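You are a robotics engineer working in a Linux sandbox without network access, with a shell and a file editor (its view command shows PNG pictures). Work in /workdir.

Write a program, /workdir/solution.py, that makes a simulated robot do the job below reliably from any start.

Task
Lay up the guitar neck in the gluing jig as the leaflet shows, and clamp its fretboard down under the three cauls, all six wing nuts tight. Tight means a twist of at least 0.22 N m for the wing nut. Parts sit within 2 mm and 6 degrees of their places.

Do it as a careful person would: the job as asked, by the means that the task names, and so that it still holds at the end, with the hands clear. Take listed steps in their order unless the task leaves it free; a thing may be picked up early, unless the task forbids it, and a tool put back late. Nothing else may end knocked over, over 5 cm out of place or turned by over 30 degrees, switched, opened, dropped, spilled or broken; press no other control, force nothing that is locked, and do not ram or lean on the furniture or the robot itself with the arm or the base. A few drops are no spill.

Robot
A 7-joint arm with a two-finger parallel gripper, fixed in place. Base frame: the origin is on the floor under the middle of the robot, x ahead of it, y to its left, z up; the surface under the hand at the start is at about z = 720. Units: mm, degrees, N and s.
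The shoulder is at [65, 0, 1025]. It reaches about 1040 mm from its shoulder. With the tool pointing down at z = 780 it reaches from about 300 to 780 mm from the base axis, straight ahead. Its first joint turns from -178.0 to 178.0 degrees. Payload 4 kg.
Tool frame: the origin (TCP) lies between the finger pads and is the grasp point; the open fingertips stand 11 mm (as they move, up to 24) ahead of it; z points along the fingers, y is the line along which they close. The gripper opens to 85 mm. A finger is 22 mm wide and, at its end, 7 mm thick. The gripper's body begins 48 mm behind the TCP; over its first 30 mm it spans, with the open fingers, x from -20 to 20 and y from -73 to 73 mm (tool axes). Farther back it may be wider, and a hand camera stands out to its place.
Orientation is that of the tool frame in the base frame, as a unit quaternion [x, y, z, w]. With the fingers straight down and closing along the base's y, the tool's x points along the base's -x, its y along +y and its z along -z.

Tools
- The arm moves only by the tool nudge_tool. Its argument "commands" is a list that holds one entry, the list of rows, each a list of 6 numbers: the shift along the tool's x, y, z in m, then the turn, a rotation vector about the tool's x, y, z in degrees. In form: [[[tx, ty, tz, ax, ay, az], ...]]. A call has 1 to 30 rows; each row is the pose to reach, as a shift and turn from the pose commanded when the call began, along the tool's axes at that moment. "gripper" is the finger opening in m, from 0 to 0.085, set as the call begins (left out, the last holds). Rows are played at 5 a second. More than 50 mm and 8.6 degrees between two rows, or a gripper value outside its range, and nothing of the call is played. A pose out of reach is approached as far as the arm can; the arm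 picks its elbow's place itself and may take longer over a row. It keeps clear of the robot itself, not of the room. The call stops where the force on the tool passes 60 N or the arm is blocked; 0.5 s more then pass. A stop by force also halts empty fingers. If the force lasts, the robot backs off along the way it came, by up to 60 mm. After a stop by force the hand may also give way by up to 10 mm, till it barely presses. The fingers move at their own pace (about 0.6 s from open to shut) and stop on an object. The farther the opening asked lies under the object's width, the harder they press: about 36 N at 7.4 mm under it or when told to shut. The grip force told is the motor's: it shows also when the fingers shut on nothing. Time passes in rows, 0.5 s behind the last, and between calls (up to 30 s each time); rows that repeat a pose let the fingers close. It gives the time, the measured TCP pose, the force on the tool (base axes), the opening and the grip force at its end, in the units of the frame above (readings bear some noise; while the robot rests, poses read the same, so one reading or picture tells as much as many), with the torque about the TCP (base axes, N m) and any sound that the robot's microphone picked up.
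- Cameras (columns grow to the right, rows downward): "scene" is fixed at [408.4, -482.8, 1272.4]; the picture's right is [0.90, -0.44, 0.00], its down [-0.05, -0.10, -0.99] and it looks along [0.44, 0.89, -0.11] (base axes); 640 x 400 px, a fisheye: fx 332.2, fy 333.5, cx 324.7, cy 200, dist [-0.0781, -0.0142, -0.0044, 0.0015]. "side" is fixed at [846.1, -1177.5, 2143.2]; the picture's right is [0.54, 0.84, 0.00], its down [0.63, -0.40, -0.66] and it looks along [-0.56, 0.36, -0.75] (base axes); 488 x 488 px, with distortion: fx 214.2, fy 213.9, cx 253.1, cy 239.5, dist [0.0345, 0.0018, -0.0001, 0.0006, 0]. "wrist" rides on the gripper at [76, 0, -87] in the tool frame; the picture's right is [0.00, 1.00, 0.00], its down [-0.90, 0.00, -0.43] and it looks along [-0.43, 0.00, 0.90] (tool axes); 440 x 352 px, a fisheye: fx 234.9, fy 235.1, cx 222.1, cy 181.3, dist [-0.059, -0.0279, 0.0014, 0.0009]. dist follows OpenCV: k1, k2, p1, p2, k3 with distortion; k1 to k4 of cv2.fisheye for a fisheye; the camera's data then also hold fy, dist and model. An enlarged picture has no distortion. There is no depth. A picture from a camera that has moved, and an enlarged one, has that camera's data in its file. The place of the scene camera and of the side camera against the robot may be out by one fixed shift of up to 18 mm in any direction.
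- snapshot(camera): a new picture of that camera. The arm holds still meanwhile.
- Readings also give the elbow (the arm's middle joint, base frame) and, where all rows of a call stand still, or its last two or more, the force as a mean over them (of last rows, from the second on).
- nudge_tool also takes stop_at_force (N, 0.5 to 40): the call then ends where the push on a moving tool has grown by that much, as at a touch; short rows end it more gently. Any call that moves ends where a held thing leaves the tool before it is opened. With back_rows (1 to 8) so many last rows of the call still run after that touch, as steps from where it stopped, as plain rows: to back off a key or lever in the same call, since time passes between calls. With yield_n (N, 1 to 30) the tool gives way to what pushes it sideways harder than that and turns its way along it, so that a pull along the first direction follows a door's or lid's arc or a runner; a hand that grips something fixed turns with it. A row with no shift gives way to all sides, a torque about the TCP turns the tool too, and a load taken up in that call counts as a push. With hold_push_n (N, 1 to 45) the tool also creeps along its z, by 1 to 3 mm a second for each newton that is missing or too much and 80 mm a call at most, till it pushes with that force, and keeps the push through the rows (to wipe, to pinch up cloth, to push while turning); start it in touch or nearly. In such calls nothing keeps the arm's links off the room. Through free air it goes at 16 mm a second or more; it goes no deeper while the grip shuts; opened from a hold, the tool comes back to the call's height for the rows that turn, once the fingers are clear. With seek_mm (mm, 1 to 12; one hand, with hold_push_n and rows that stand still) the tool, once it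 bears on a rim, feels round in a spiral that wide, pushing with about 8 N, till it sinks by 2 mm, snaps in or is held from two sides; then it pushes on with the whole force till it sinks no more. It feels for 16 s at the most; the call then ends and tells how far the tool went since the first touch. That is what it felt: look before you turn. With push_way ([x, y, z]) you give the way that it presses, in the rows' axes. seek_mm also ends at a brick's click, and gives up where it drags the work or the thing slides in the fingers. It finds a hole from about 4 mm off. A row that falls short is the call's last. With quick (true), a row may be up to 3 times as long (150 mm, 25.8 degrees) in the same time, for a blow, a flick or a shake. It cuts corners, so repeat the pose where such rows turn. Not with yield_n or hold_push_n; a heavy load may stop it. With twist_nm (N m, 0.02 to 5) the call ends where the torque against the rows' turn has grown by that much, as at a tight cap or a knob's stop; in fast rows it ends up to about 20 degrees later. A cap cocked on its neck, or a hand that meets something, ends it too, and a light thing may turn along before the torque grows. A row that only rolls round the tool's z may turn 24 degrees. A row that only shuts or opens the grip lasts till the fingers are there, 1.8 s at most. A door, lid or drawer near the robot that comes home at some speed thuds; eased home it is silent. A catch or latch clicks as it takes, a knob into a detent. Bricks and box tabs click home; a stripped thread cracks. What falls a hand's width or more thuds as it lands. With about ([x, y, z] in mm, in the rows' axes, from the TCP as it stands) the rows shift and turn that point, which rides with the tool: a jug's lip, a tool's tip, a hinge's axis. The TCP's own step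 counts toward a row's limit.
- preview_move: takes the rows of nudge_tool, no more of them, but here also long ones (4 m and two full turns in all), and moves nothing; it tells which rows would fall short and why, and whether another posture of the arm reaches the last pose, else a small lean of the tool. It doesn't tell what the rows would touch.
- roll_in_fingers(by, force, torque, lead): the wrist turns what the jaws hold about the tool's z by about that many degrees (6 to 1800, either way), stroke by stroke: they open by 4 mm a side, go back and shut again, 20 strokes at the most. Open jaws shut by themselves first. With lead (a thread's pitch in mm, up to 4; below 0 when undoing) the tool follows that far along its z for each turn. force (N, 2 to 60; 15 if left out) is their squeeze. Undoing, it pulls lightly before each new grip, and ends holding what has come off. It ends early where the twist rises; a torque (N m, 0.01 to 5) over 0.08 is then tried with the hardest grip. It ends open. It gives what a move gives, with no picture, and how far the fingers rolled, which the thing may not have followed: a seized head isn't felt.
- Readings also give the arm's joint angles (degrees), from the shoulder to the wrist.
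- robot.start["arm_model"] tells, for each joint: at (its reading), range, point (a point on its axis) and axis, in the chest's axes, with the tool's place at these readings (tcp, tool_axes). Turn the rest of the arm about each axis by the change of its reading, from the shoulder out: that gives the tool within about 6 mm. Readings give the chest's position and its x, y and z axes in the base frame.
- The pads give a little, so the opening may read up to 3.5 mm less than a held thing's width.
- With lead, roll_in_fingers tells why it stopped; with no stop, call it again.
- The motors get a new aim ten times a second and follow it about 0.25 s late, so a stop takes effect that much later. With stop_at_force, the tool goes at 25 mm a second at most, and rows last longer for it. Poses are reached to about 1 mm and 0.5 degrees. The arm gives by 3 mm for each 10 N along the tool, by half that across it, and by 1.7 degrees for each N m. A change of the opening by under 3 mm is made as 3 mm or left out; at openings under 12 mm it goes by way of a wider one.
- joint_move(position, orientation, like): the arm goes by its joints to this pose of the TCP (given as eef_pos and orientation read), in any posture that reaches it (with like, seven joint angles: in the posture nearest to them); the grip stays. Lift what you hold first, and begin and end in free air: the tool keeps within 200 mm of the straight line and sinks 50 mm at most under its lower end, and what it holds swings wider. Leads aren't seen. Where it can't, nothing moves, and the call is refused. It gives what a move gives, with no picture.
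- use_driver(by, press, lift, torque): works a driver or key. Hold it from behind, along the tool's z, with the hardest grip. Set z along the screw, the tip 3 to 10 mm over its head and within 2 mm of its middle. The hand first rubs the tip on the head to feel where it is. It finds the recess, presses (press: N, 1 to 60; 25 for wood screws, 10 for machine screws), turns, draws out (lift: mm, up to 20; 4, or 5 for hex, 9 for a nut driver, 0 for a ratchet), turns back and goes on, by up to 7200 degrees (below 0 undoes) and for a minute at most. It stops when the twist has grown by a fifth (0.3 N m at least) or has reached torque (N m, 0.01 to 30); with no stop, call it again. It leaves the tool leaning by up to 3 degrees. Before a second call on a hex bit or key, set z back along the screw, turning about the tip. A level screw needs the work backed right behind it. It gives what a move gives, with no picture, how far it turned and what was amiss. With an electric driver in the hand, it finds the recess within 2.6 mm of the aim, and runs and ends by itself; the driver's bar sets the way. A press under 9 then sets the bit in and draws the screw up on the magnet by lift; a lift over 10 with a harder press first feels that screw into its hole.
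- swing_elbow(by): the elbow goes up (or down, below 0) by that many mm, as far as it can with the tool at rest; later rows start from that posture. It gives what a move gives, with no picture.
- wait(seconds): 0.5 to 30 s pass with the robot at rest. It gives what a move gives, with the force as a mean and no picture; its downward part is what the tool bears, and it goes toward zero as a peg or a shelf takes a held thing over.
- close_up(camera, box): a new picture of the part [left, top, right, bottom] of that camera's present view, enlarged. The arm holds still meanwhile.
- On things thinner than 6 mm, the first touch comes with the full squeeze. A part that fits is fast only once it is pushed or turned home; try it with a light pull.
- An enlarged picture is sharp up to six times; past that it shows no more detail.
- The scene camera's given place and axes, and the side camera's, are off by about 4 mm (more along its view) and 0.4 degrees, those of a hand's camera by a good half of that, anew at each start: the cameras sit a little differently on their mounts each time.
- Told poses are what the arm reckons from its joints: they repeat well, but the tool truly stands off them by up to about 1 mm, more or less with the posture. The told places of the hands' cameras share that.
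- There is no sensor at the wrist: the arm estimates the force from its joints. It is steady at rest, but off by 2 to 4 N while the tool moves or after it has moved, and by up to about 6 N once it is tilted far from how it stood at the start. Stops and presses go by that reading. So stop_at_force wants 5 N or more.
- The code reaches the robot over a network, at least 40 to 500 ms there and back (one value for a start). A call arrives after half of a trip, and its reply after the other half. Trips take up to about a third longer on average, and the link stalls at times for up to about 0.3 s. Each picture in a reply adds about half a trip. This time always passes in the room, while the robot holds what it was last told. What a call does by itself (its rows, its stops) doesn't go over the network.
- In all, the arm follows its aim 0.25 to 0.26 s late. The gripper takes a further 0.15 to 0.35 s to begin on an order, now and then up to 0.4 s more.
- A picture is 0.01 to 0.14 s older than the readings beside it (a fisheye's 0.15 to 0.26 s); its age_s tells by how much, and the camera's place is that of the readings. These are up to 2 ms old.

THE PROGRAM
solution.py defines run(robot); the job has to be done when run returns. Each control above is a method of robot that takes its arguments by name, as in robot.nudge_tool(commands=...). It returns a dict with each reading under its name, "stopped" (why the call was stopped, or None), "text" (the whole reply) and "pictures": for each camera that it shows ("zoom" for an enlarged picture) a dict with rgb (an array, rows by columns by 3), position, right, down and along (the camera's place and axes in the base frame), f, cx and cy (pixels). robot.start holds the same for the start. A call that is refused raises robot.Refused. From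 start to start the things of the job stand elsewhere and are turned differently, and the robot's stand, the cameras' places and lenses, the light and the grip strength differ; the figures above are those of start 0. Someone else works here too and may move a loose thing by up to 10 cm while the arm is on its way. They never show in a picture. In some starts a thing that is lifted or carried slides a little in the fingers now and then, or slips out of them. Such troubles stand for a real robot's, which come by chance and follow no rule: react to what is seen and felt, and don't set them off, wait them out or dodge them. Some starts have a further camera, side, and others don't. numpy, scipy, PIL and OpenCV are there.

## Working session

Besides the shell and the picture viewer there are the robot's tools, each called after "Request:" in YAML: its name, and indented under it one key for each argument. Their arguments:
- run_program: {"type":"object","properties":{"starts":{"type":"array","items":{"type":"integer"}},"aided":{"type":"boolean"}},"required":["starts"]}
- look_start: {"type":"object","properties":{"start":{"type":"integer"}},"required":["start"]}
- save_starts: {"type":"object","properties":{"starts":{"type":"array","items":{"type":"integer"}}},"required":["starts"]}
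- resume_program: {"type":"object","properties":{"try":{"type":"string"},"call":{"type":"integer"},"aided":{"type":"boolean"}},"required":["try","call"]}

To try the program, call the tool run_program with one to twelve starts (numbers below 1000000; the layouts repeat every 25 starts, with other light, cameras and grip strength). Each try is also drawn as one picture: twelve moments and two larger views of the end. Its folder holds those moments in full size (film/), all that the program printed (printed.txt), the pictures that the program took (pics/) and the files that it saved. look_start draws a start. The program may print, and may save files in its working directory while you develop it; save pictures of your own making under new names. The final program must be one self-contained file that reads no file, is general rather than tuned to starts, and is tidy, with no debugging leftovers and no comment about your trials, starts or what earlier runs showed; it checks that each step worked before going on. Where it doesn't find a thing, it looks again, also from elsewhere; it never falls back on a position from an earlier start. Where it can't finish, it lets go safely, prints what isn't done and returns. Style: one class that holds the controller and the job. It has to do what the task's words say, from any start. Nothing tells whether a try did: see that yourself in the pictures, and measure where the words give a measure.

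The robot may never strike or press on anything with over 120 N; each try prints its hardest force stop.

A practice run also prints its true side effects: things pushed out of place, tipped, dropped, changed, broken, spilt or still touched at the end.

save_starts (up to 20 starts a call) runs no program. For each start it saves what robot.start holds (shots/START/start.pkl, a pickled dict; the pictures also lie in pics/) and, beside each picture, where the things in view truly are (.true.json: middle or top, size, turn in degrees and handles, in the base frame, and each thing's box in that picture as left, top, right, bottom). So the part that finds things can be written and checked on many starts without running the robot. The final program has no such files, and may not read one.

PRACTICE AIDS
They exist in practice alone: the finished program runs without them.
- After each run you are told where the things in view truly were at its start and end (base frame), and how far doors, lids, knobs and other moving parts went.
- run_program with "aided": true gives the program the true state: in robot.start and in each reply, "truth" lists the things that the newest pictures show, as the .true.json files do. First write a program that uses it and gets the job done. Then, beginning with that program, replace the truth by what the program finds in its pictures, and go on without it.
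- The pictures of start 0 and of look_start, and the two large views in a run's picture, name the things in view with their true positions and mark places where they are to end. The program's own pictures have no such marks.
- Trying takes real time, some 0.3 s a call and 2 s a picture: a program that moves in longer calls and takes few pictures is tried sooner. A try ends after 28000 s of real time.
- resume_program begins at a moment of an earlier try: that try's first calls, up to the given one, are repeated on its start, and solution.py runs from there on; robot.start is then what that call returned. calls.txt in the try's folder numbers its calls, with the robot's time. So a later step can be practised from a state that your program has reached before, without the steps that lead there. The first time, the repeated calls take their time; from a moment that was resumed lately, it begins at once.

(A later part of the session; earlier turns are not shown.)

```bash
cd /workdir; ls; wc -l src/*.py dev/*.py solution.py; cat src/a_head.py src/b_shapes.py
```

```text
__pycache__
dev
pics
runs
scan
shots
solution.py
src
start0
   122 src/a_head.py
   188 src/b_shapes.py
   114 src/b_world.py
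   201 src/c_arm.py
    86 src/d_fit.py
    77 src/d_jig.py
   218 src/e_parts.py
    81 src/f_plan.py
    92 src/g_handle.py
   114 src/h_job.py
   121 dev/base.py
    11 dev/data.py
     6 dev/ed.py
     9 dev/exp_a.py
    22 dev/exp_data.py
    21 dev/geo.py
    67 dev/harness.py
    21 dev/lay.py
     3 dev/mkstate.py
    16 dev/mont.py
    31 dev/off.py
    14 dev/pk.py
     1 dev/state.py
    30 dev/t1.py
     9 dev/t10.py
    11 dev/t11.py
    29 dev/t12.py
    14 dev/t13.py
     8 dev/t14.py
     7 dev/t15.py
    10 dev/t2.py
    18 dev/t3.py
    27 dev/t4.py
    20 dev/t5.py
     9 dev/t6.py
    21 dev/t7.py
     7 dev/t8.py
    17 dev/t9.py
  1370 solution.py
  3243 total
"""Lays up a guitar neck in its gluing jig and clamps the fretboard under three cauls.

Lengths are in mm, angles in degrees, poses are 4 x 4 matrices. The jig's frame has its origin on
the bench between the middle studs, x toward the heel, y toward the leaflet and z up. Once the jig
is found, all poses are in that frame.
"""
from functools import lru_cache
from itertools import product
from types import SimpleNamespace

import cv2
import numpy as np
from scipy import ndimage
from scipy.spatial.transform import Rotation

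BENCH_Z = 720.0
TRAVEL_Z = 135.0

# The jig.
BASE_TOP, NECK_TOP, HEAD_TOP, BOARD_TOP, CAUL_TOP, STUD_TOP = 16.0, 40.0, 41.0, 46.0, 65.0, 80.0
BASE_X, BASE_Y = (-405.5, 250.0), 61.0
NECK_X = (-221.35, 236.85)
CAUL_X, STUD_Y = (-170.0, 0.0, 170.0), 47.0
STUDS = [(x, y) for x in CAUL_X for y in (-STUD_Y, STUD_Y)]
PINS = [(-207.1, 12.0), (223.0, 12.0)]
HEADSTOCK = [(-228.9, 22.6), (-247.3, 24.2), (-274.7, 34.7), (-370.9, 38.7), (-381.6, 20.4), (-387.2, 0.0)]

BENCH = (-700.0, 415.0, -290.0, 300.0)
LEAFLET = (-310.0, 250.0, 85.0)
CABINET_X = -665.0
MAP_CORNER, MAP_SIZE = np.array([-900.0, -500.0]), (900, 1500)
MARGINS, MARGIN_COSTS = (6, 4, 2, 1), np.array([0, 0.25, 1, 2.5])

# Colours, as the logarithm of red, green and blue over the bench's.
COLOURS = {'bench': (0.0, 0.0, 0.0), 'teal': (-0.3, 0.17, 0.24), 'cream': (0.35, 0.2, 0.13),
           'brown': (-0.11, -0.37, -0.56)}


def move(x=0.0, y=0.0, z=0.0):
    pose = np.eye(4)
    pose[:3, 3] = x, y, z
    return pose


def turn(x=0.0, y=0.0, z=0.0):
    """The pose that turns by a rotation vector."""
    pose = np.eye(4)
    pose[:3, :3] = cv2.Rodrigues(np.radians([x, y, z]))[0]
    return pose


def from_step(step):
    return move(*step[:3]) @ turn(*step[3:])


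def to_step(pose):
    return np.r_[pose[:3, 3], Rotation.from_matrix(pose[:3, :3]).as_rotvec(degrees=True)]


def inverse(pose):
    return np.linalg.inv(pose)


def apply(pose, points):
    return np.asarray(points, float) @ pose[:3, :3].T + pose[:3, 3]


def heading(vector):
    return np.degrees(np.arctan2(vector[1], vector[0]))


def wrap(angle, period=360.0):
    return (angle + period / 2) % period - period / 2


def tool_pose(place, side, lean=0.0):
    """Fingers down at a place, the camera on the given side and the fingers leaning toward it."""
    return move(*place) @ turn(z=side) @ turn(x=180) @ turn(y=lean)


def tip_length(opening):
    """How far the fingertips stand ahead of the TCP."""
    return 11 + 0.95 * (np.sqrt(57.15 ** 2 - (opening / 2 - 4.9) ** 2) - 43.04)


def to_pixels(picture, points):
    """The pixels at which points in the camera's own axes show."""
    depth = np.maximum(points[..., 2:], 1e-3)
    flat = points[..., :2] / depth
    if 'dist' in picture:
        radius = np.linalg.norm(flat, axis=-1, keepdims=True) + 1e-9
        angle = np.arctan(radius)
        bent = angle * (1 + sum(k * angle ** (2 * i + 2) for i, k in enumerate(picture['dist'])))
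        flat = np.where(angle < 1.0, flat * bent / radius, 1e3)
    return flat * [picture['f'], picture.get('fy', picture['f'])] + [picture['cx'], picture['cy']]


def sample(image, pixels):
    """An image's values at an array of pixels; NaN outside it."""
    pixels = np.clip(pixels, -1e3, 1e4).astype(np.float32)
    return cv2.remap(image, pixels, None, cv2.INTER_LINEAR, borderValue=[np.nan] * 4)


def grid(xs, ys, z=0.0):
    x, y = np.meshgrid(xs, ys)
    return np.stack([x, y, np.full(x.shape, z)], axis=-1)


def filled(outlines, shape):
    """A mask of the convex hulls of some sets of pixels."""
    mask = np.zeros(shape, np.uint8)
    for pixels in outlines:
        cv2.fillConvexPoly(mask, cv2.convexHull(np.round(np.clip(pixels, -2e4, 2e4) * 16).astype(np.int32)), 1, shift=4)
    return mask > 0


def camera_pose(picture):
    pose = move(*picture['position'])
    pose[:3, :3] = Rotation.from_matrix(np.c_[picture['right'], picture['down'], picture['along']]).as_matrix()
    return pose


def prism(outline, bottom, top):
    return np.array([(x, y, z) for z in (bottom, top) for x, y in outline], float)


def rectangle(x0, x1, y0, y1):
    return [(x0, y0), (x1, y0), (x1, y1), (x0, y1)]


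def circle(x, y, radius, corners=16):
    angles = np.arange(corners) * 2 * np.pi / corners
    return list(zip(x + radius * np.cos(angles), y + radius * np.sin(angles)))


def marks(chain, z=None, spacing=2.0, closed=True):
    """Points along a chain of corners, each with a second one just ahead. The inside is on the left."""
    corners = np.array([(x, y, z) for x, y in chain]) if z is not None else chain
    pairs = []
    for a, b in zip(corners, np.roll(corners, -1, axis=0)[:len(corners) - (not closed)]):
        length = np.linalg.norm(b - a) + 1e-9
        count = int(np.ceil(length / spacing))
        points = a + (b - a) * (np.arange(count)[:, None] + 0.5) / count
        pairs.append(np.stack([points, points + (b - a) / length * 0.1], axis=1))
    return np.concatenate(pairs)


def neck_half_width(x):
    return 26.7 + 0.0132 * x


def neck_marks():
    """The edges of the bare neck's bright top."""
    head, heel = NECK_X
    rim = [(head, -neck_half_width(head)), (heel, -neck_half_width(heel)),
           (heel, neck_half_width(heel)), (head, neck_half_width(head))]
    half = [(-214.65, 5.05), (-193.85, 5.05), (-193.85, 3.43), (208.05, 3.43)]
    chains = [rim, half + [(x, -y) for x, y in half[::-1]]]
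    chains += [rectangle(-180.9, 200.85, y - 2.73, y + 2.73)[::-1] for y in (-14, 14)]
    pairs = np.concatenate([marks(chain, NECK_TOP, 1.0) for chain in chains])
    across = abs(pairs[:, 1, 1] - pairs[:, 0, 1]) > 0.05
    return pairs[across | (np.arange(len(pairs)) % 6 == 0)]


def hand_slices(opening):
    """A finger's cross-sections from its tip back: z, half width, inner and outer y."""
    tip, inner = tip_length(opening), opening / 2
    return [(tip - back, half, inner, inner + thick) for back, half, thick in
            ((0, 11, 7.5), (14, 11, 7.5), (24, 14, 16), (43, 16, 31), (62, 20, 32))]


def block(length, width, bottom, top):
    return prism(rectangle(-length / 2, length / 2, -width / 2, width / 2), bottom, top)


def wing_nut_pieces():
    outline = [(6.3, 9.0), (7.0, 1.75), (13.0, 4.3), (18.6, 11.7), (18.9, 16.9), (15.4, 20.0), (10.1, 17.0)]
    wings = [np.array([(x, sign * y, z) for x in (-1.5, 1.5) for y, z in outline]) for sign in (-1, 1)]
    return [prism(circle(0, 0, 7.25), 0, 9)] + wings


class Kind(SimpleNamespace):
    __eq__, __hash__ = object.__eq__, object.__hash__


def kind(name, count, pieces, rests, bite, offsets=(0,), faces=False):
    """A sort of part: its convex pieces, and the turns in which it may lie.

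    The fingers close along its y, at one of the offsets from its middle, with their tips as far under
    its top as the bite. Where faces is set, pictures show the upper face better than the whole outline.
    """
    corners = np.vstack(pieces)
    skin = np.vstack([marks(ring, spacing=1.0)[:, 0] for piece in pieces for ring in np.split(piece, 2)])
    return Kind(name=name, count=count, pieces=pieces, corners=corners, skin=skin, size=np.ptp(corners, axis=0),
                middle=(corners.min(axis=0) + corners.max(axis=0)) / 2, rests=[turn(*rest) for rest in rests],
                bite=bite, offsets=offsets, faces=faces)


ROD = kind('truss rod', 1, [block(402, 6.2, 0, 9)], [(0, 0, 0)], 4.5, (-20, -35, -50, 0, 25, 45))
STRIP = kind('carbon strip', 2, [block(380, 4.9, 0, 9)], [(0, 0, 0)], 4.5, (0, -20, 20, -38, 38, -60, 60))
BOARD = kind('fretboard', 1, [prism([(-229, -22), (229, -28), (229, 28), (-229, 22)], 0, 6)], [(0, 0, 0)], 4.8,
             (12, 20, 28, 40, -36, -50))
BONE = kind('bone nut', 1, [block(44, 6, 0, 12)], [(0, 0, 0), (90, 0, 0)], 5.0, (0, -4, 4, -8, 8, -11, 11, -13, 13), faces=True)
CAUL = kind('caul', 3, [block(118, 22, 0, 19)], [(0, 0, 0)], 11.0, (0, -10, 10, -25, 25, -40, 40), faces=True)
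NUT = kind('wing nut', 6, wing_nut_pieces(), [(0, 90, 0), (0, 118, 0), (0, 0, 0)], 13.0, (0, -4, 4, -8, 8))
WING_TIPS = (0, 0, 14)
KINDS = (BOARD, ROD, STRIP, CAUL, NUT, BONE)


def ramp(values, low, high):
    return np.clip((values - low) / (high - low), 0, 1)


def likeness(sort, light, red, yellow):
    """How much pixels look like a part, from their brightness, red over green and green over blue."""
    if sort is ROD:
        return ramp(-yellow, 0.14, 0.48)
    if sort is STRIP:
        grey = ramp(red, -0.05, 0.0) * ramp(-red, -0.26, -0.18) * ramp(yellow, -0.35, -0.24) * ramp(-yellow, -0.03, 0.04)
        return ramp(red - yellow, 0.04, 0.16) * grey * ramp(-light, -0.25, 0.15)
    if sort is BOARD:
        return ramp(red, 0.06, 0.28) * ramp(-yellow, -0.17, -0.08)
    if sort is BONE:
        return ramp(light + red, 0.03, 0.42) * ramp(-yellow, -0.14, -0.04) * ramp(red, -0.1, 0.02)
    if sort is CAUL:
        return ramp(light + red, -0.1, 0.35) * ramp(red, 0.02, 0.16) * ramp(-yellow, -0.5, -0.35)
    return ramp(yellow, 0.2, 0.5)


def shown_pieces(sort, pose):
    """The pieces whose outline a picture from above shows."""
    if not sort.faces:
        return sort.pieces
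    return [sort.corners[np.argsort(apply(pose, sort.corners)[:, 2])[4:]]]


def silhouette(pieces, view, pose):
    """Marks round the outline of convex pieces that stand at a pose before the camera."""
    pixels = [to_pixels(view.picture, apply(pose, piece)).astype(np.float32) for piece in pieces]
    orders = [cv2.convexHull(corners, clockwise=True, returnPoints=False).ravel() for corners in pixels]
    spacing = 1.0 if np.ptp(pieces[0], axis=0).max() < 60 else 2.0
    outline = []
    for index, (piece, order) in enumerate(zip(pieces, orders)):
        pairs = marks(piece[order], spacing=spacing)
        for other in range(len(pieces)):
            if other != index:
                hull = pixels[other][orders[other]]
                places = to_pixels(view.picture, apply(pose, pairs[:, 0]))
                pairs = pairs[np.array([cv2.pointPolygonTest(hull, tuple(place), True) < -2 for place in places], bool)]
        outline.append(pairs)
    return np.concatenate(outline)


def resting(sort, rest, x, y, yaw, floor):
    """The pose of a part that lies with its middle over a place."""
    pose = turn(z=yaw) @ rest @ move(*-sort.middle)
    return move(x, y, floor - apply(pose, sort.corners)[:, 2].min()) @ pose


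def centre(part):
    return apply(part.pose, part.kind.middle)


def bottom(part):
    return apply(part.pose, part.kind.corners)[:, 2].min()


def upright(part):
    return part.pose[2, 2] > 0.9


def level_axes(part):
    """Axes in a part's middle with z up, and x along a bar or y along a wing nut's wings."""
    yaw = heading(part.pose[:3, 1]) - 90 if part.kind is NUT else heading(part.pose[:3, 0])
    return move(*centre(part)) @ turn(z=yaw)


def ring_template(mask, gap, width, yaw=None):
    """A filter that gives the mean inside a mask less the mean in a ring round it.

    With the yaw of an oblong mask, the ring's two short ends count as much as its long sides.
    """
    distance = ndimage.distance_transform_edt(~mask)
    zones = [(distance > gap) & (distance <= gap + width)]
    if yaw is not None:
        span = np.arange(len(mask)) - len(mask) // 2
        across = abs(apply(turn(z=-yaw), grid(span, span))[..., 1])
        ends = across <= across[mask].max()
        zones = [zones[0] & ends, zones[0] & ~ends]
    return (mask / mask.sum() - np.mean([zone / zone.sum() for zone in zones], axis=0)).astype(np.float32)


def covers(part, points, margin):
    """Which points lie within a part's outline from above, widened by a margin."""
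    axes = level_axes(part)
    extent = abs(apply(inverse(axes) @ part.pose, part.kind.corners)[:, :2]).max(axis=0)
    return (abs(apply(inverse(axes), points)[..., :2]) < extent + margin).all(axis=-1)


def on_jig(points):
    return (points[..., 0] > BASE_X[0]) & (points[..., 0] < BASE_X[1]) & (abs(points[..., 1]) < BASE_Y)


def on_bench(points, margin):
    """Which points lie over the bench, widened by a margin, but not over the leaflet."""
    x, y = points[..., 0], points[..., 1]
    leaflet = (y > LEAFLET[2]) & (x > LEAFLET[0]) & (x < LEAFLET[1])
    return (x > BENCH[0] - margin) & (x < BENCH[1] + margin) & (y > BENCH[2] - margin) & (y < BENCH[3]) & ~leaflet
```

```bash
cd /workdir; cat src/b_world.py src/c_arm.py
```

```text
def fixtures():
    """The outlines and heights of what is fixed on the bench."""
    head, heel = NECK_X
    shapes = [(rectangle(*BASE_X, -BASE_Y, BASE_Y), BASE_TOP), (rectangle(-336, -315, -BASE_Y, BASE_Y), 44),
              (HEADSTOCK + [(x, -y) for x, y in HEADSTOCK[::-1]], HEAD_TOP),
              ([(x, sign * neck_half_width(x)) for x, sign in ((head, -1), (heel, -1), (heel, 1), (head, 1))], NECK_TOP),
              (rectangle(-438.7, -346.3, -240.7, -112.7), 2), (rectangle(-900, CABINET_X, -250, 400), 300)]
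    shapes += [(circle(x, y, 4), STUD_TOP) for x, y in STUDS]
    shapes += [(circle(x, y, radius), top) for x in (-424.6, -360) for y in (-128, -177, -226.6) for radius, top in ((7, 4), (3, 8))]
    shapes += [(rectangle(x - 8, x + 8, -252, -82), 8) for x in (-225.5, 75)]
    shapes += [(rectangle(x - 8, x + 8, y - 9, y + 9), 13) for x in (-225.5, 75) for y in (-147.5, -113.5)]
    return shapes + [(rectangle(*LEAFLET[:2], LEAFLET[2] + back, 400), 15 + 1.4 * back) for back in range(0, 200, 10)]


def height_map(parts):
    """The height of the fixtures and of some parts, for each square millimetre of the bench."""
    shapes = fixtures()
    for corners in (apply(part.pose, piece) for part in parts for piece in part.kind.pieces):
        shapes.append((cv2.convexHull(corners[:, :2].astype(np.float32))[:, 0], corners[:, 2].max()))
    heights = np.zeros(MAP_SIZE, np.float32)
    for outline, top in sorted(shapes, key=lambda shape: shape[1]):
        cv2.fillPoly(heights, [np.round((outline - MAP_CORNER) * 16).astype(np.int32)], float(top), shift=4)
    return heights


def height_at(heights, points):
    cells = np.clip(np.round(points[..., :2] - MAP_CORNER).astype(int), 0, np.subtract(MAP_SIZE[::-1], 1))
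    return heights[..., cells[..., 1], cells[..., 0]]


def widened(heights):
    """A height map for each margin, with everything on it wider by that margin."""
    return np.array([cv2.dilate(heights, cv2.getStructuringElement(cv2.MORPH_ELLIPSE, (2 * margin + 1,) * 2))
                     for margin in MARGINS])


@lru_cache(maxsize=None)
def hand_points(narrow, wide):
    """Points on the hand's outside, while its fingers go from one opening to another."""
    rings = []
    for opening in (narrow, wide):
        slices = np.array(hand_slices(opening))[::-1]
        for z in slices[-1, 0] - np.r_[0:24:3, 24:70:6]:
            half, inner, outer = (np.interp(z, slices[:, 0], column) for column in slices.T[1:])
            rings += [marks(rectangle(-half, half, sign * inner, sign * outer), z, 3.0) for sign in (-1, 1)]
    reach = min(wide / 2 + 38, 73)
    solids = [(rectangle(-20, 20, -reach, reach), -48, -78), (circle(0, 0, 46), -78, -360),
              (rectangle(58, 93, -16, 16), -79, -120), (rectangle(40, 90, -46, 46), -135, -185),
              (rectangle(-72, -37, -22, 22), -110, -165)]
    rings += [marks(outline, z, 7.0) for outline, front, back in solids for z in np.linspace(front, back, (front - back) // 12 + 2)]
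    return np.concatenate(rings)[:, 0]


FINGERTIPS = np.array([(x, y, tip_length(0)) for x in (-11, 11) for y in (-7.5, 7.5)])


def fingertip_pose(place, side, lean):
    """The tool's pose with the lowest part of its shut fingertips at a place."""
    pose = tool_pose((0, 0, 0), side, lean)
    corners = apply(pose, FINGERTIPS)
    return move(*place - corners[corners[:, 2] < corners[:, 2].min() + 0.1].mean(axis=0)) @ pose


def grasp_poses(part, closings):
    """Poses of the hand round a part, with the fingers closing at some angles to the part's y."""
    sort = part.kind
    lying_nut = sort is NUT and not upright(part)
    rolls = (0, -10, 10, -18, 18) if sort is CAUL else (0,)
    leans = (0, -10, 10, -20, 20, -30, 30, -40, 40, 60) if sort in (NUT, BONE) else (0, -8, 8, -16, 16, -25, 25)
    for closing, offset in product(closings, sort.offsets):
        axes = level_axes(part) @ turn(z=closing)
        skin = apply(inverse(axes) @ part.pose, sort.skin)
        middle = offset + (apply(inverse(axes) @ part.pose, WING_TIPS)[0] if lying_nut and not closing else 0)
        between = skin[abs(skin[:, 0] - middle) < 11]
        if not len(between):
            continue
        low, high = between.min(axis=0), between.max(axis=0)
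        for side, lean, roll in product((0, 180), leans, rolls):
            pose = tool_pose((0, 0, 0), side, lean) @ turn(x=roll)
            width = high[1] - low[1]
            tips = apply(pose, [(x, y * width / 2, tip_length(width)) for x in (-11, 11) for y in (-1, 1)])
            x, y, _ = tips.mean(axis=0)
            if lean:
                x = tips[tips[:, 2].argmin(), 0] + np.sign(pose[0, 2]) * np.clip(80 / abs(lean), 1.5, 11)
            depth = max(high[2] - (30 if lying_nut or closing else sort.bite + abs(roll) / 2), low[2] + 0.4)
            pose = axes @ move(middle - x, (low[1] + high[1]) / 2 - y, depth - tips[:, 2].min()) @ pose
            cost = abs(lean) / 30 + abs(roll) / 8 + abs(offset - sort.offsets[0]) / min(sort.size[0], 80)
            yield SimpleNamespace(pose=pose, width=width, cost=cost, closing=closing, offset=offset, roll=roll,
                                  square=not roll and closing in ((0, 90) if sort is BONE else (0,)))


def pinch(part, pose, width):
    """How the pads of a hand at a pose meet a part: its width between them, and how far within their
    rims it touches. That depth is 0 where the two touches do not face each other."""
    skin = apply(inverse(pose) @ part.pose, part.kind.skin)
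    within = np.minimum(11 - abs(skin[:, 0]), tip_length(width) - skin[:, 2])
    if (within > 1).sum() < 4:
        return width, 0.0
    low, high = skin[within > 0, 1].min(), skin[within > 0, 1].max()
    sides = [(abs(skin[:, 1] - y) < 1) & (within > 0.8) for y in (low, high)]
    if not all(side.any() for side in sides) or abs(low + high) > 4 or high - low < 4:
        return width, 0.0
    skew = np.linalg.norm(skin[sides[0], None, ::2] - skin[sides[1], ::2], axis=-1).min()
    return high - low, min(within[side].max() for side in sides) * (skew < 0.37 * (high - low))


def search(spacing, reach, yaw=0.0):
    """Offsets in x, y and yaw round an aim, the nearest first."""
    steps = range(-4, 5)
    offsets = [(spacing * (i + j / 2), spacing * j * 0.866, yaw * k) for i in steps for j in steps for k in ((0, -1, 1) if yaw else (0,))]
    distance = [np.linalg.norm([x, y, spacing * 1.2 * bool(turned)]) for x, y, turned in offsets]
    return [offsets[index] for index in np.argsort(distance, kind='stable') if distance[index] <= reach]


class Trouble(Exception):
    """A step did not work and has to be tried afresh."""


class NeckJob:
    """The controller and the job."""

    def __init__(self, robot):
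        self.robot = robot
        model = robot.start['arm_model']
        joints = np.array(model['point'])
        self.shoulder = joints[1] + robot.start['chest position']
        self.links = np.linalg.norm([joints[3] - joints[1], joints[5] - joints[3], model['tcp'] - joints[5]], axis=1)
        self.frame = move(z=BENCH_Z)
        self.mount_error = np.eye(4)
        self.lens = robot.start['pictures']['wrist']
        self.note(robot.start)
        self.mount = inverse(self.measured) @ camera_pose(self.lens)
        self.reset_aim()
        self.bench_colour = None
        self.parts, self.doubtful = [], []
        self.held = None

    # ------------------------------------------------------------------ moving

    @property
    def tool(self):
        return inverse(self.frame) @ self.measured

    @property
    def aim(self):
        return inverse(self.frame) @ self.commanded

    def note(self, reply):
        self.reply = reply
        self.measured = move(*reply['eef_pos'])
        self.measured[:3, :3] = Rotation.from_quat(reply['orientation']).as_matrix()
        self.gap = reply['finger_gap']

    def reset_aim(self):
        self.commanded = self.measured.copy()
        self.aim_doubt = np.diag([0.6] * 3 + [0.25] * 3) ** 2

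    def play(self, poses, touching=False, **options):
        """Plays up to 30 poses as rows. Tells whether the call was stopped."""
        start = inverse(self.aim)
        rows = [list(to_step(start @ pose) * ([0.001] * 3 + [1] * 3)) for pose in poses]
        self.note(self.robot.nudge_tool(commands=[rows], **options))
        if self.reply['stopped']:
            self.reset_aim()
            if self.held and 'left the tool' in self.reply['stopped']:
                lost, self.held = self.held.part, None
                raise Trouble(f'the {lost.kind.name} slipped out of the fingers')
        else:
            self.follow_aim(start @ poses[-1], touching)
        return bool(self.reply['stopped'])

    def follow_aim(self, step, touching):
        """Rows count from the commanded pose, which is never told: a Kalman filter keeps track of it."""
        self.commanded = self.commanded @ step
        back = step[:3, :3].T
        carry = np.kron(np.eye(2), back)
        carry[:3, 3:] = back @ np.cross(step[:3, 3], np.eye(3)) * np.pi / 180
        length = np.linalg.norm(step[:3, 3])
        self.aim_doubt = carry @ self.aim_doubt @ carry.T + np.diag([0.05 + length / 1000] * 3 + [0.02] * 3) ** 2
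        if touching:
            return
        miss = to_step(inverse(self.commanded) @ self.measured)
        if np.linalg.norm(miss[:3]) > 8 or np.linalg.norm(miss[3:]) > 3:
            self.reset_aim()
            return
        noise = np.diag([0.3 + length / 400] * 3 + [0.12 + length / 2000] * 3) ** 2
        gain = self.aim_doubt @ np.linalg.inv(self.aim_doubt + noise)
        self.commanded = self.commanded @ from_step(gain @ miss)
        self.aim_doubt = self.aim_doubt - gain @ self.aim_doubt

    def posture(self, pose):
        """The arm's stretch, the upper arm's lean and the three wrist angles at a pose, with the elbow up."""
        tool = self.frame @ pose
        upper, fore, hand = self.links
        wrist = tool[:3, 3] - hand * tool[:3, 2] - self.shoulder
        stretch = np.linalg.norm(wrist)
        droop = np.arccos(np.clip((stretch ** 2 + fore ** 2 - upper ** 2) / (2 * stretch * fore), -1, 1))
        rise = np.arcsin(wrist[2] / stretch)
        lean = 90 - np.degrees(rise + np.arcsin(fore * np.sin(droop) / upper))
        forearm = turn(z=heading(wrist)) @ turn(y=np.degrees(droop - rise))
        x, y, z = (forearm[:3, :3].T @ tool[:3, :3]).T
        hinge = np.array([0, -z[2], z[1]])
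        return stretch, lean, heading((-z[2], z[1])), np.degrees(np.arccos(z[0])), heading((-hinge @ y, hinge @ x))

    def strain(self, pose):
        """Near 0 for an easy pose, over 1 for one that the arm should not be sent to."""
        stretch, lean, swivel, bend, roll = self.posture(pose)
        return max((stretch - 600) / (sum(self.links[:2]) - 612), (380 - stretch) / 80, (24 - lean) / 12,
                   (abs(swivel) - 40) / 90, (bend - 90) / 22, (45 - bend) / 27, (abs(roll) - 100) / 58, 0)

    def outward(self, place):
        """The direction from the shoulder to a place."""
        return heading(np.array(place[:2]) - apply(inverse(self.frame), self.shoulder)[:2])

    def path(self, start, goal, pace=45.0):
        """Poses along the straight line to a goal. The hand turns the way that the last joint allows."""
        sides, leans, rolls = [], [], []
        for pose in (start, goal):
            axis = np.cross([0, 0, -1], pose[:3, 2])
            lean = axis * np.degrees(np.arcsin(min(np.linalg.norm(axis), 1))) / (np.linalg.norm(axis) + 1e-9)
            side = heading((turn(*-lean) @ pose)[:3, 0])
            roll = self.posture(pose)[4] + self.outward(pose[:3, 3])
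            sides.append(side)
            rolls.append(roll)
            leans.append(apply(turn(z=-side), lean))
        swing = rolls[1] - rolls[0] - 360 * np.round((self.outward(goal[:3, 3]) - self.outward(start[:3, 3])) / 360)
        swing += wrap(sides[1] - sides[0] - swing)
        shift, tip = goal[:3, 3] - start[:3, 3], leans[1] - leans[0]
        count = int(np.ceil(max(np.linalg.norm(shift) / pace, (abs(swing) + np.linalg.norm(tip)) / 8, 1)))
        return [move(*start[:3, 3] + shift * part) @ turn(z=sides[0] + swing * part) @ turn(*leans[0] + tip * part)
                @ turn(x=180) for part in np.arange(1, count + 1) / count]

    def run_rows(self, poses, **options):
        """Plays any number of poses. Tells whether a call was stopped."""
        for first in range(0, len(poses), 30):
            chunk = poses[first:first + 30]
            joint = self.path(self.aim, chunk[0])[:-1] if first else []
            if joint and self.play(joint, **options) or self.play(chunk, **options):
                return True
        return False

    def line(self, goal, pace=45.0, rest=1, **options):
        """Moves straight to a goal. Tells whether the move was stopped."""
        return self.run_rows(self.path(self.aim, goal, pace) + [goal] * rest, **options)

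    def travel(self, goal, **options):
        """Goes to a goal over everything on the bench."""
        start = self.aim
        pace = 25.0 if self.held else 45.0
        height = max(min(start[2, 3], goal[2, 3]), TRAVEL_Z)
        stops = [start]
        if np.linalg.norm((start - goal)[:2, 3]) > 15 or np.linalg.norm(to_step(inverse(start) @ goal)[3:]) > 10:
            stops += [move(z=height - pose[2, 3]) @ pose for pose in (start, goal) if pose[2, 3] < height]
        stops.append(goal)
        poses = [pose for a, b in zip(stops, stops[1:]) for pose in self.path(a, b, pace)]
        if self.run_rows(poses + [goal] * 2, **options):
            raise Trouble('the arm was stopped on its way')
        for _ in range(3):
            miss = to_step(inverse(goal) @ self.tool)
            if np.linalg.norm(miss[:3]) < 1.5 and np.linalg.norm(miss[3:]) < 0.7:
                return self.raise_elbow()
            self.line(goal, rest=2)
        raise Trouble('the arm did not reach its goal')

    def raise_elbow(self):
        """The arm's elbow drifts sideways on long ways; the reckoning of postures wants it up."""
        if abs(self.reply['joint angles'][2]) > 40:
            self.note(self.robot.swing_elbow(by=200))

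    def set_fingers(self, opening):
        self.play([self.aim], touching=True, gripper=opening / 1000)

    # ------------------------------------------------------------------ taking pictures

    def camera(self, view):
        return inverse(self.frame) @ view.told @ self.mount_error

    def pixels(self, view, points):
        return to_pixels(view.picture, apply(inverse(self.camera(view)), points))

    def shoot(self, target=None, size=None):
        """A wrist picture: the whole one, or an enlarged one of a square round a target."""
        if target is None:
            picture = self.robot.snapshot(camera='wrist')['pictures']['wrist']
        else:
            seen = apply(inverse(self.tool @ self.mount @ self.mount_error), target)
            height, width = self.lens['rgb'].shape[:2]
            half = np.clip(self.lens['f'] * size / 2 / np.linalg.norm(seen), 37, height / 2 - 1)
            middle = np.clip(to_pixels(self.lens, seen), half, [width - half, height - half])
            box = [int(edge) for edge in np.r_[middle - half, middle + half]]
            picture = self.robot.close_up(camera='wrist', box=box)['pictures']['zoom']
        return self.as_view(picture)

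    def as_view(self, picture):
        smooth = cv2.GaussianBlur(picture['rgb'].astype(np.float32), (0, 0), 0.8)
        view = SimpleNamespace(picture=picture, told=camera_pose(picture), log=np.log(smooth + 8))
        view.hidden = self.hidden(view, self.gap)
        return view

    def view_pose(self, target, distance, side, lean=0.0, slant=0.0):
        """The tool's pose with the camera at a distance from a target, its view slanting toward its side."""
        pose = tool_pose((0, 0, 0), side, lean)
        eye = target - distance * tool_pose((0, 0, 0), side, slant)[:3, 2]
        return move(*eye - apply(pose, self.mount[:3, 3])) @ pose

    def look(self, target, size, distance, side=None, lean=10.0, slant=0.0):
        """Looks down at a square round a target, more from the side where the arm's reach asks for it."""
        target = np.array(target, float)
        out = self.outward(target)
        side = out if side is None else side
        poses = [self.view_pose(target, distance, out + wrap(side - out) * share, lean + more + extra, slant + more)
                 for more in (0, 8, 16, 24, 32, -10, -20) for share in (1, 0.7, 0.4, 0) for extra in (0, 15)]
        self.travel(min(poses, key=lambda pose: max(self.strain(pose), 0.9)), gripper=0.085)
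        return self.shoot(target, size)
```

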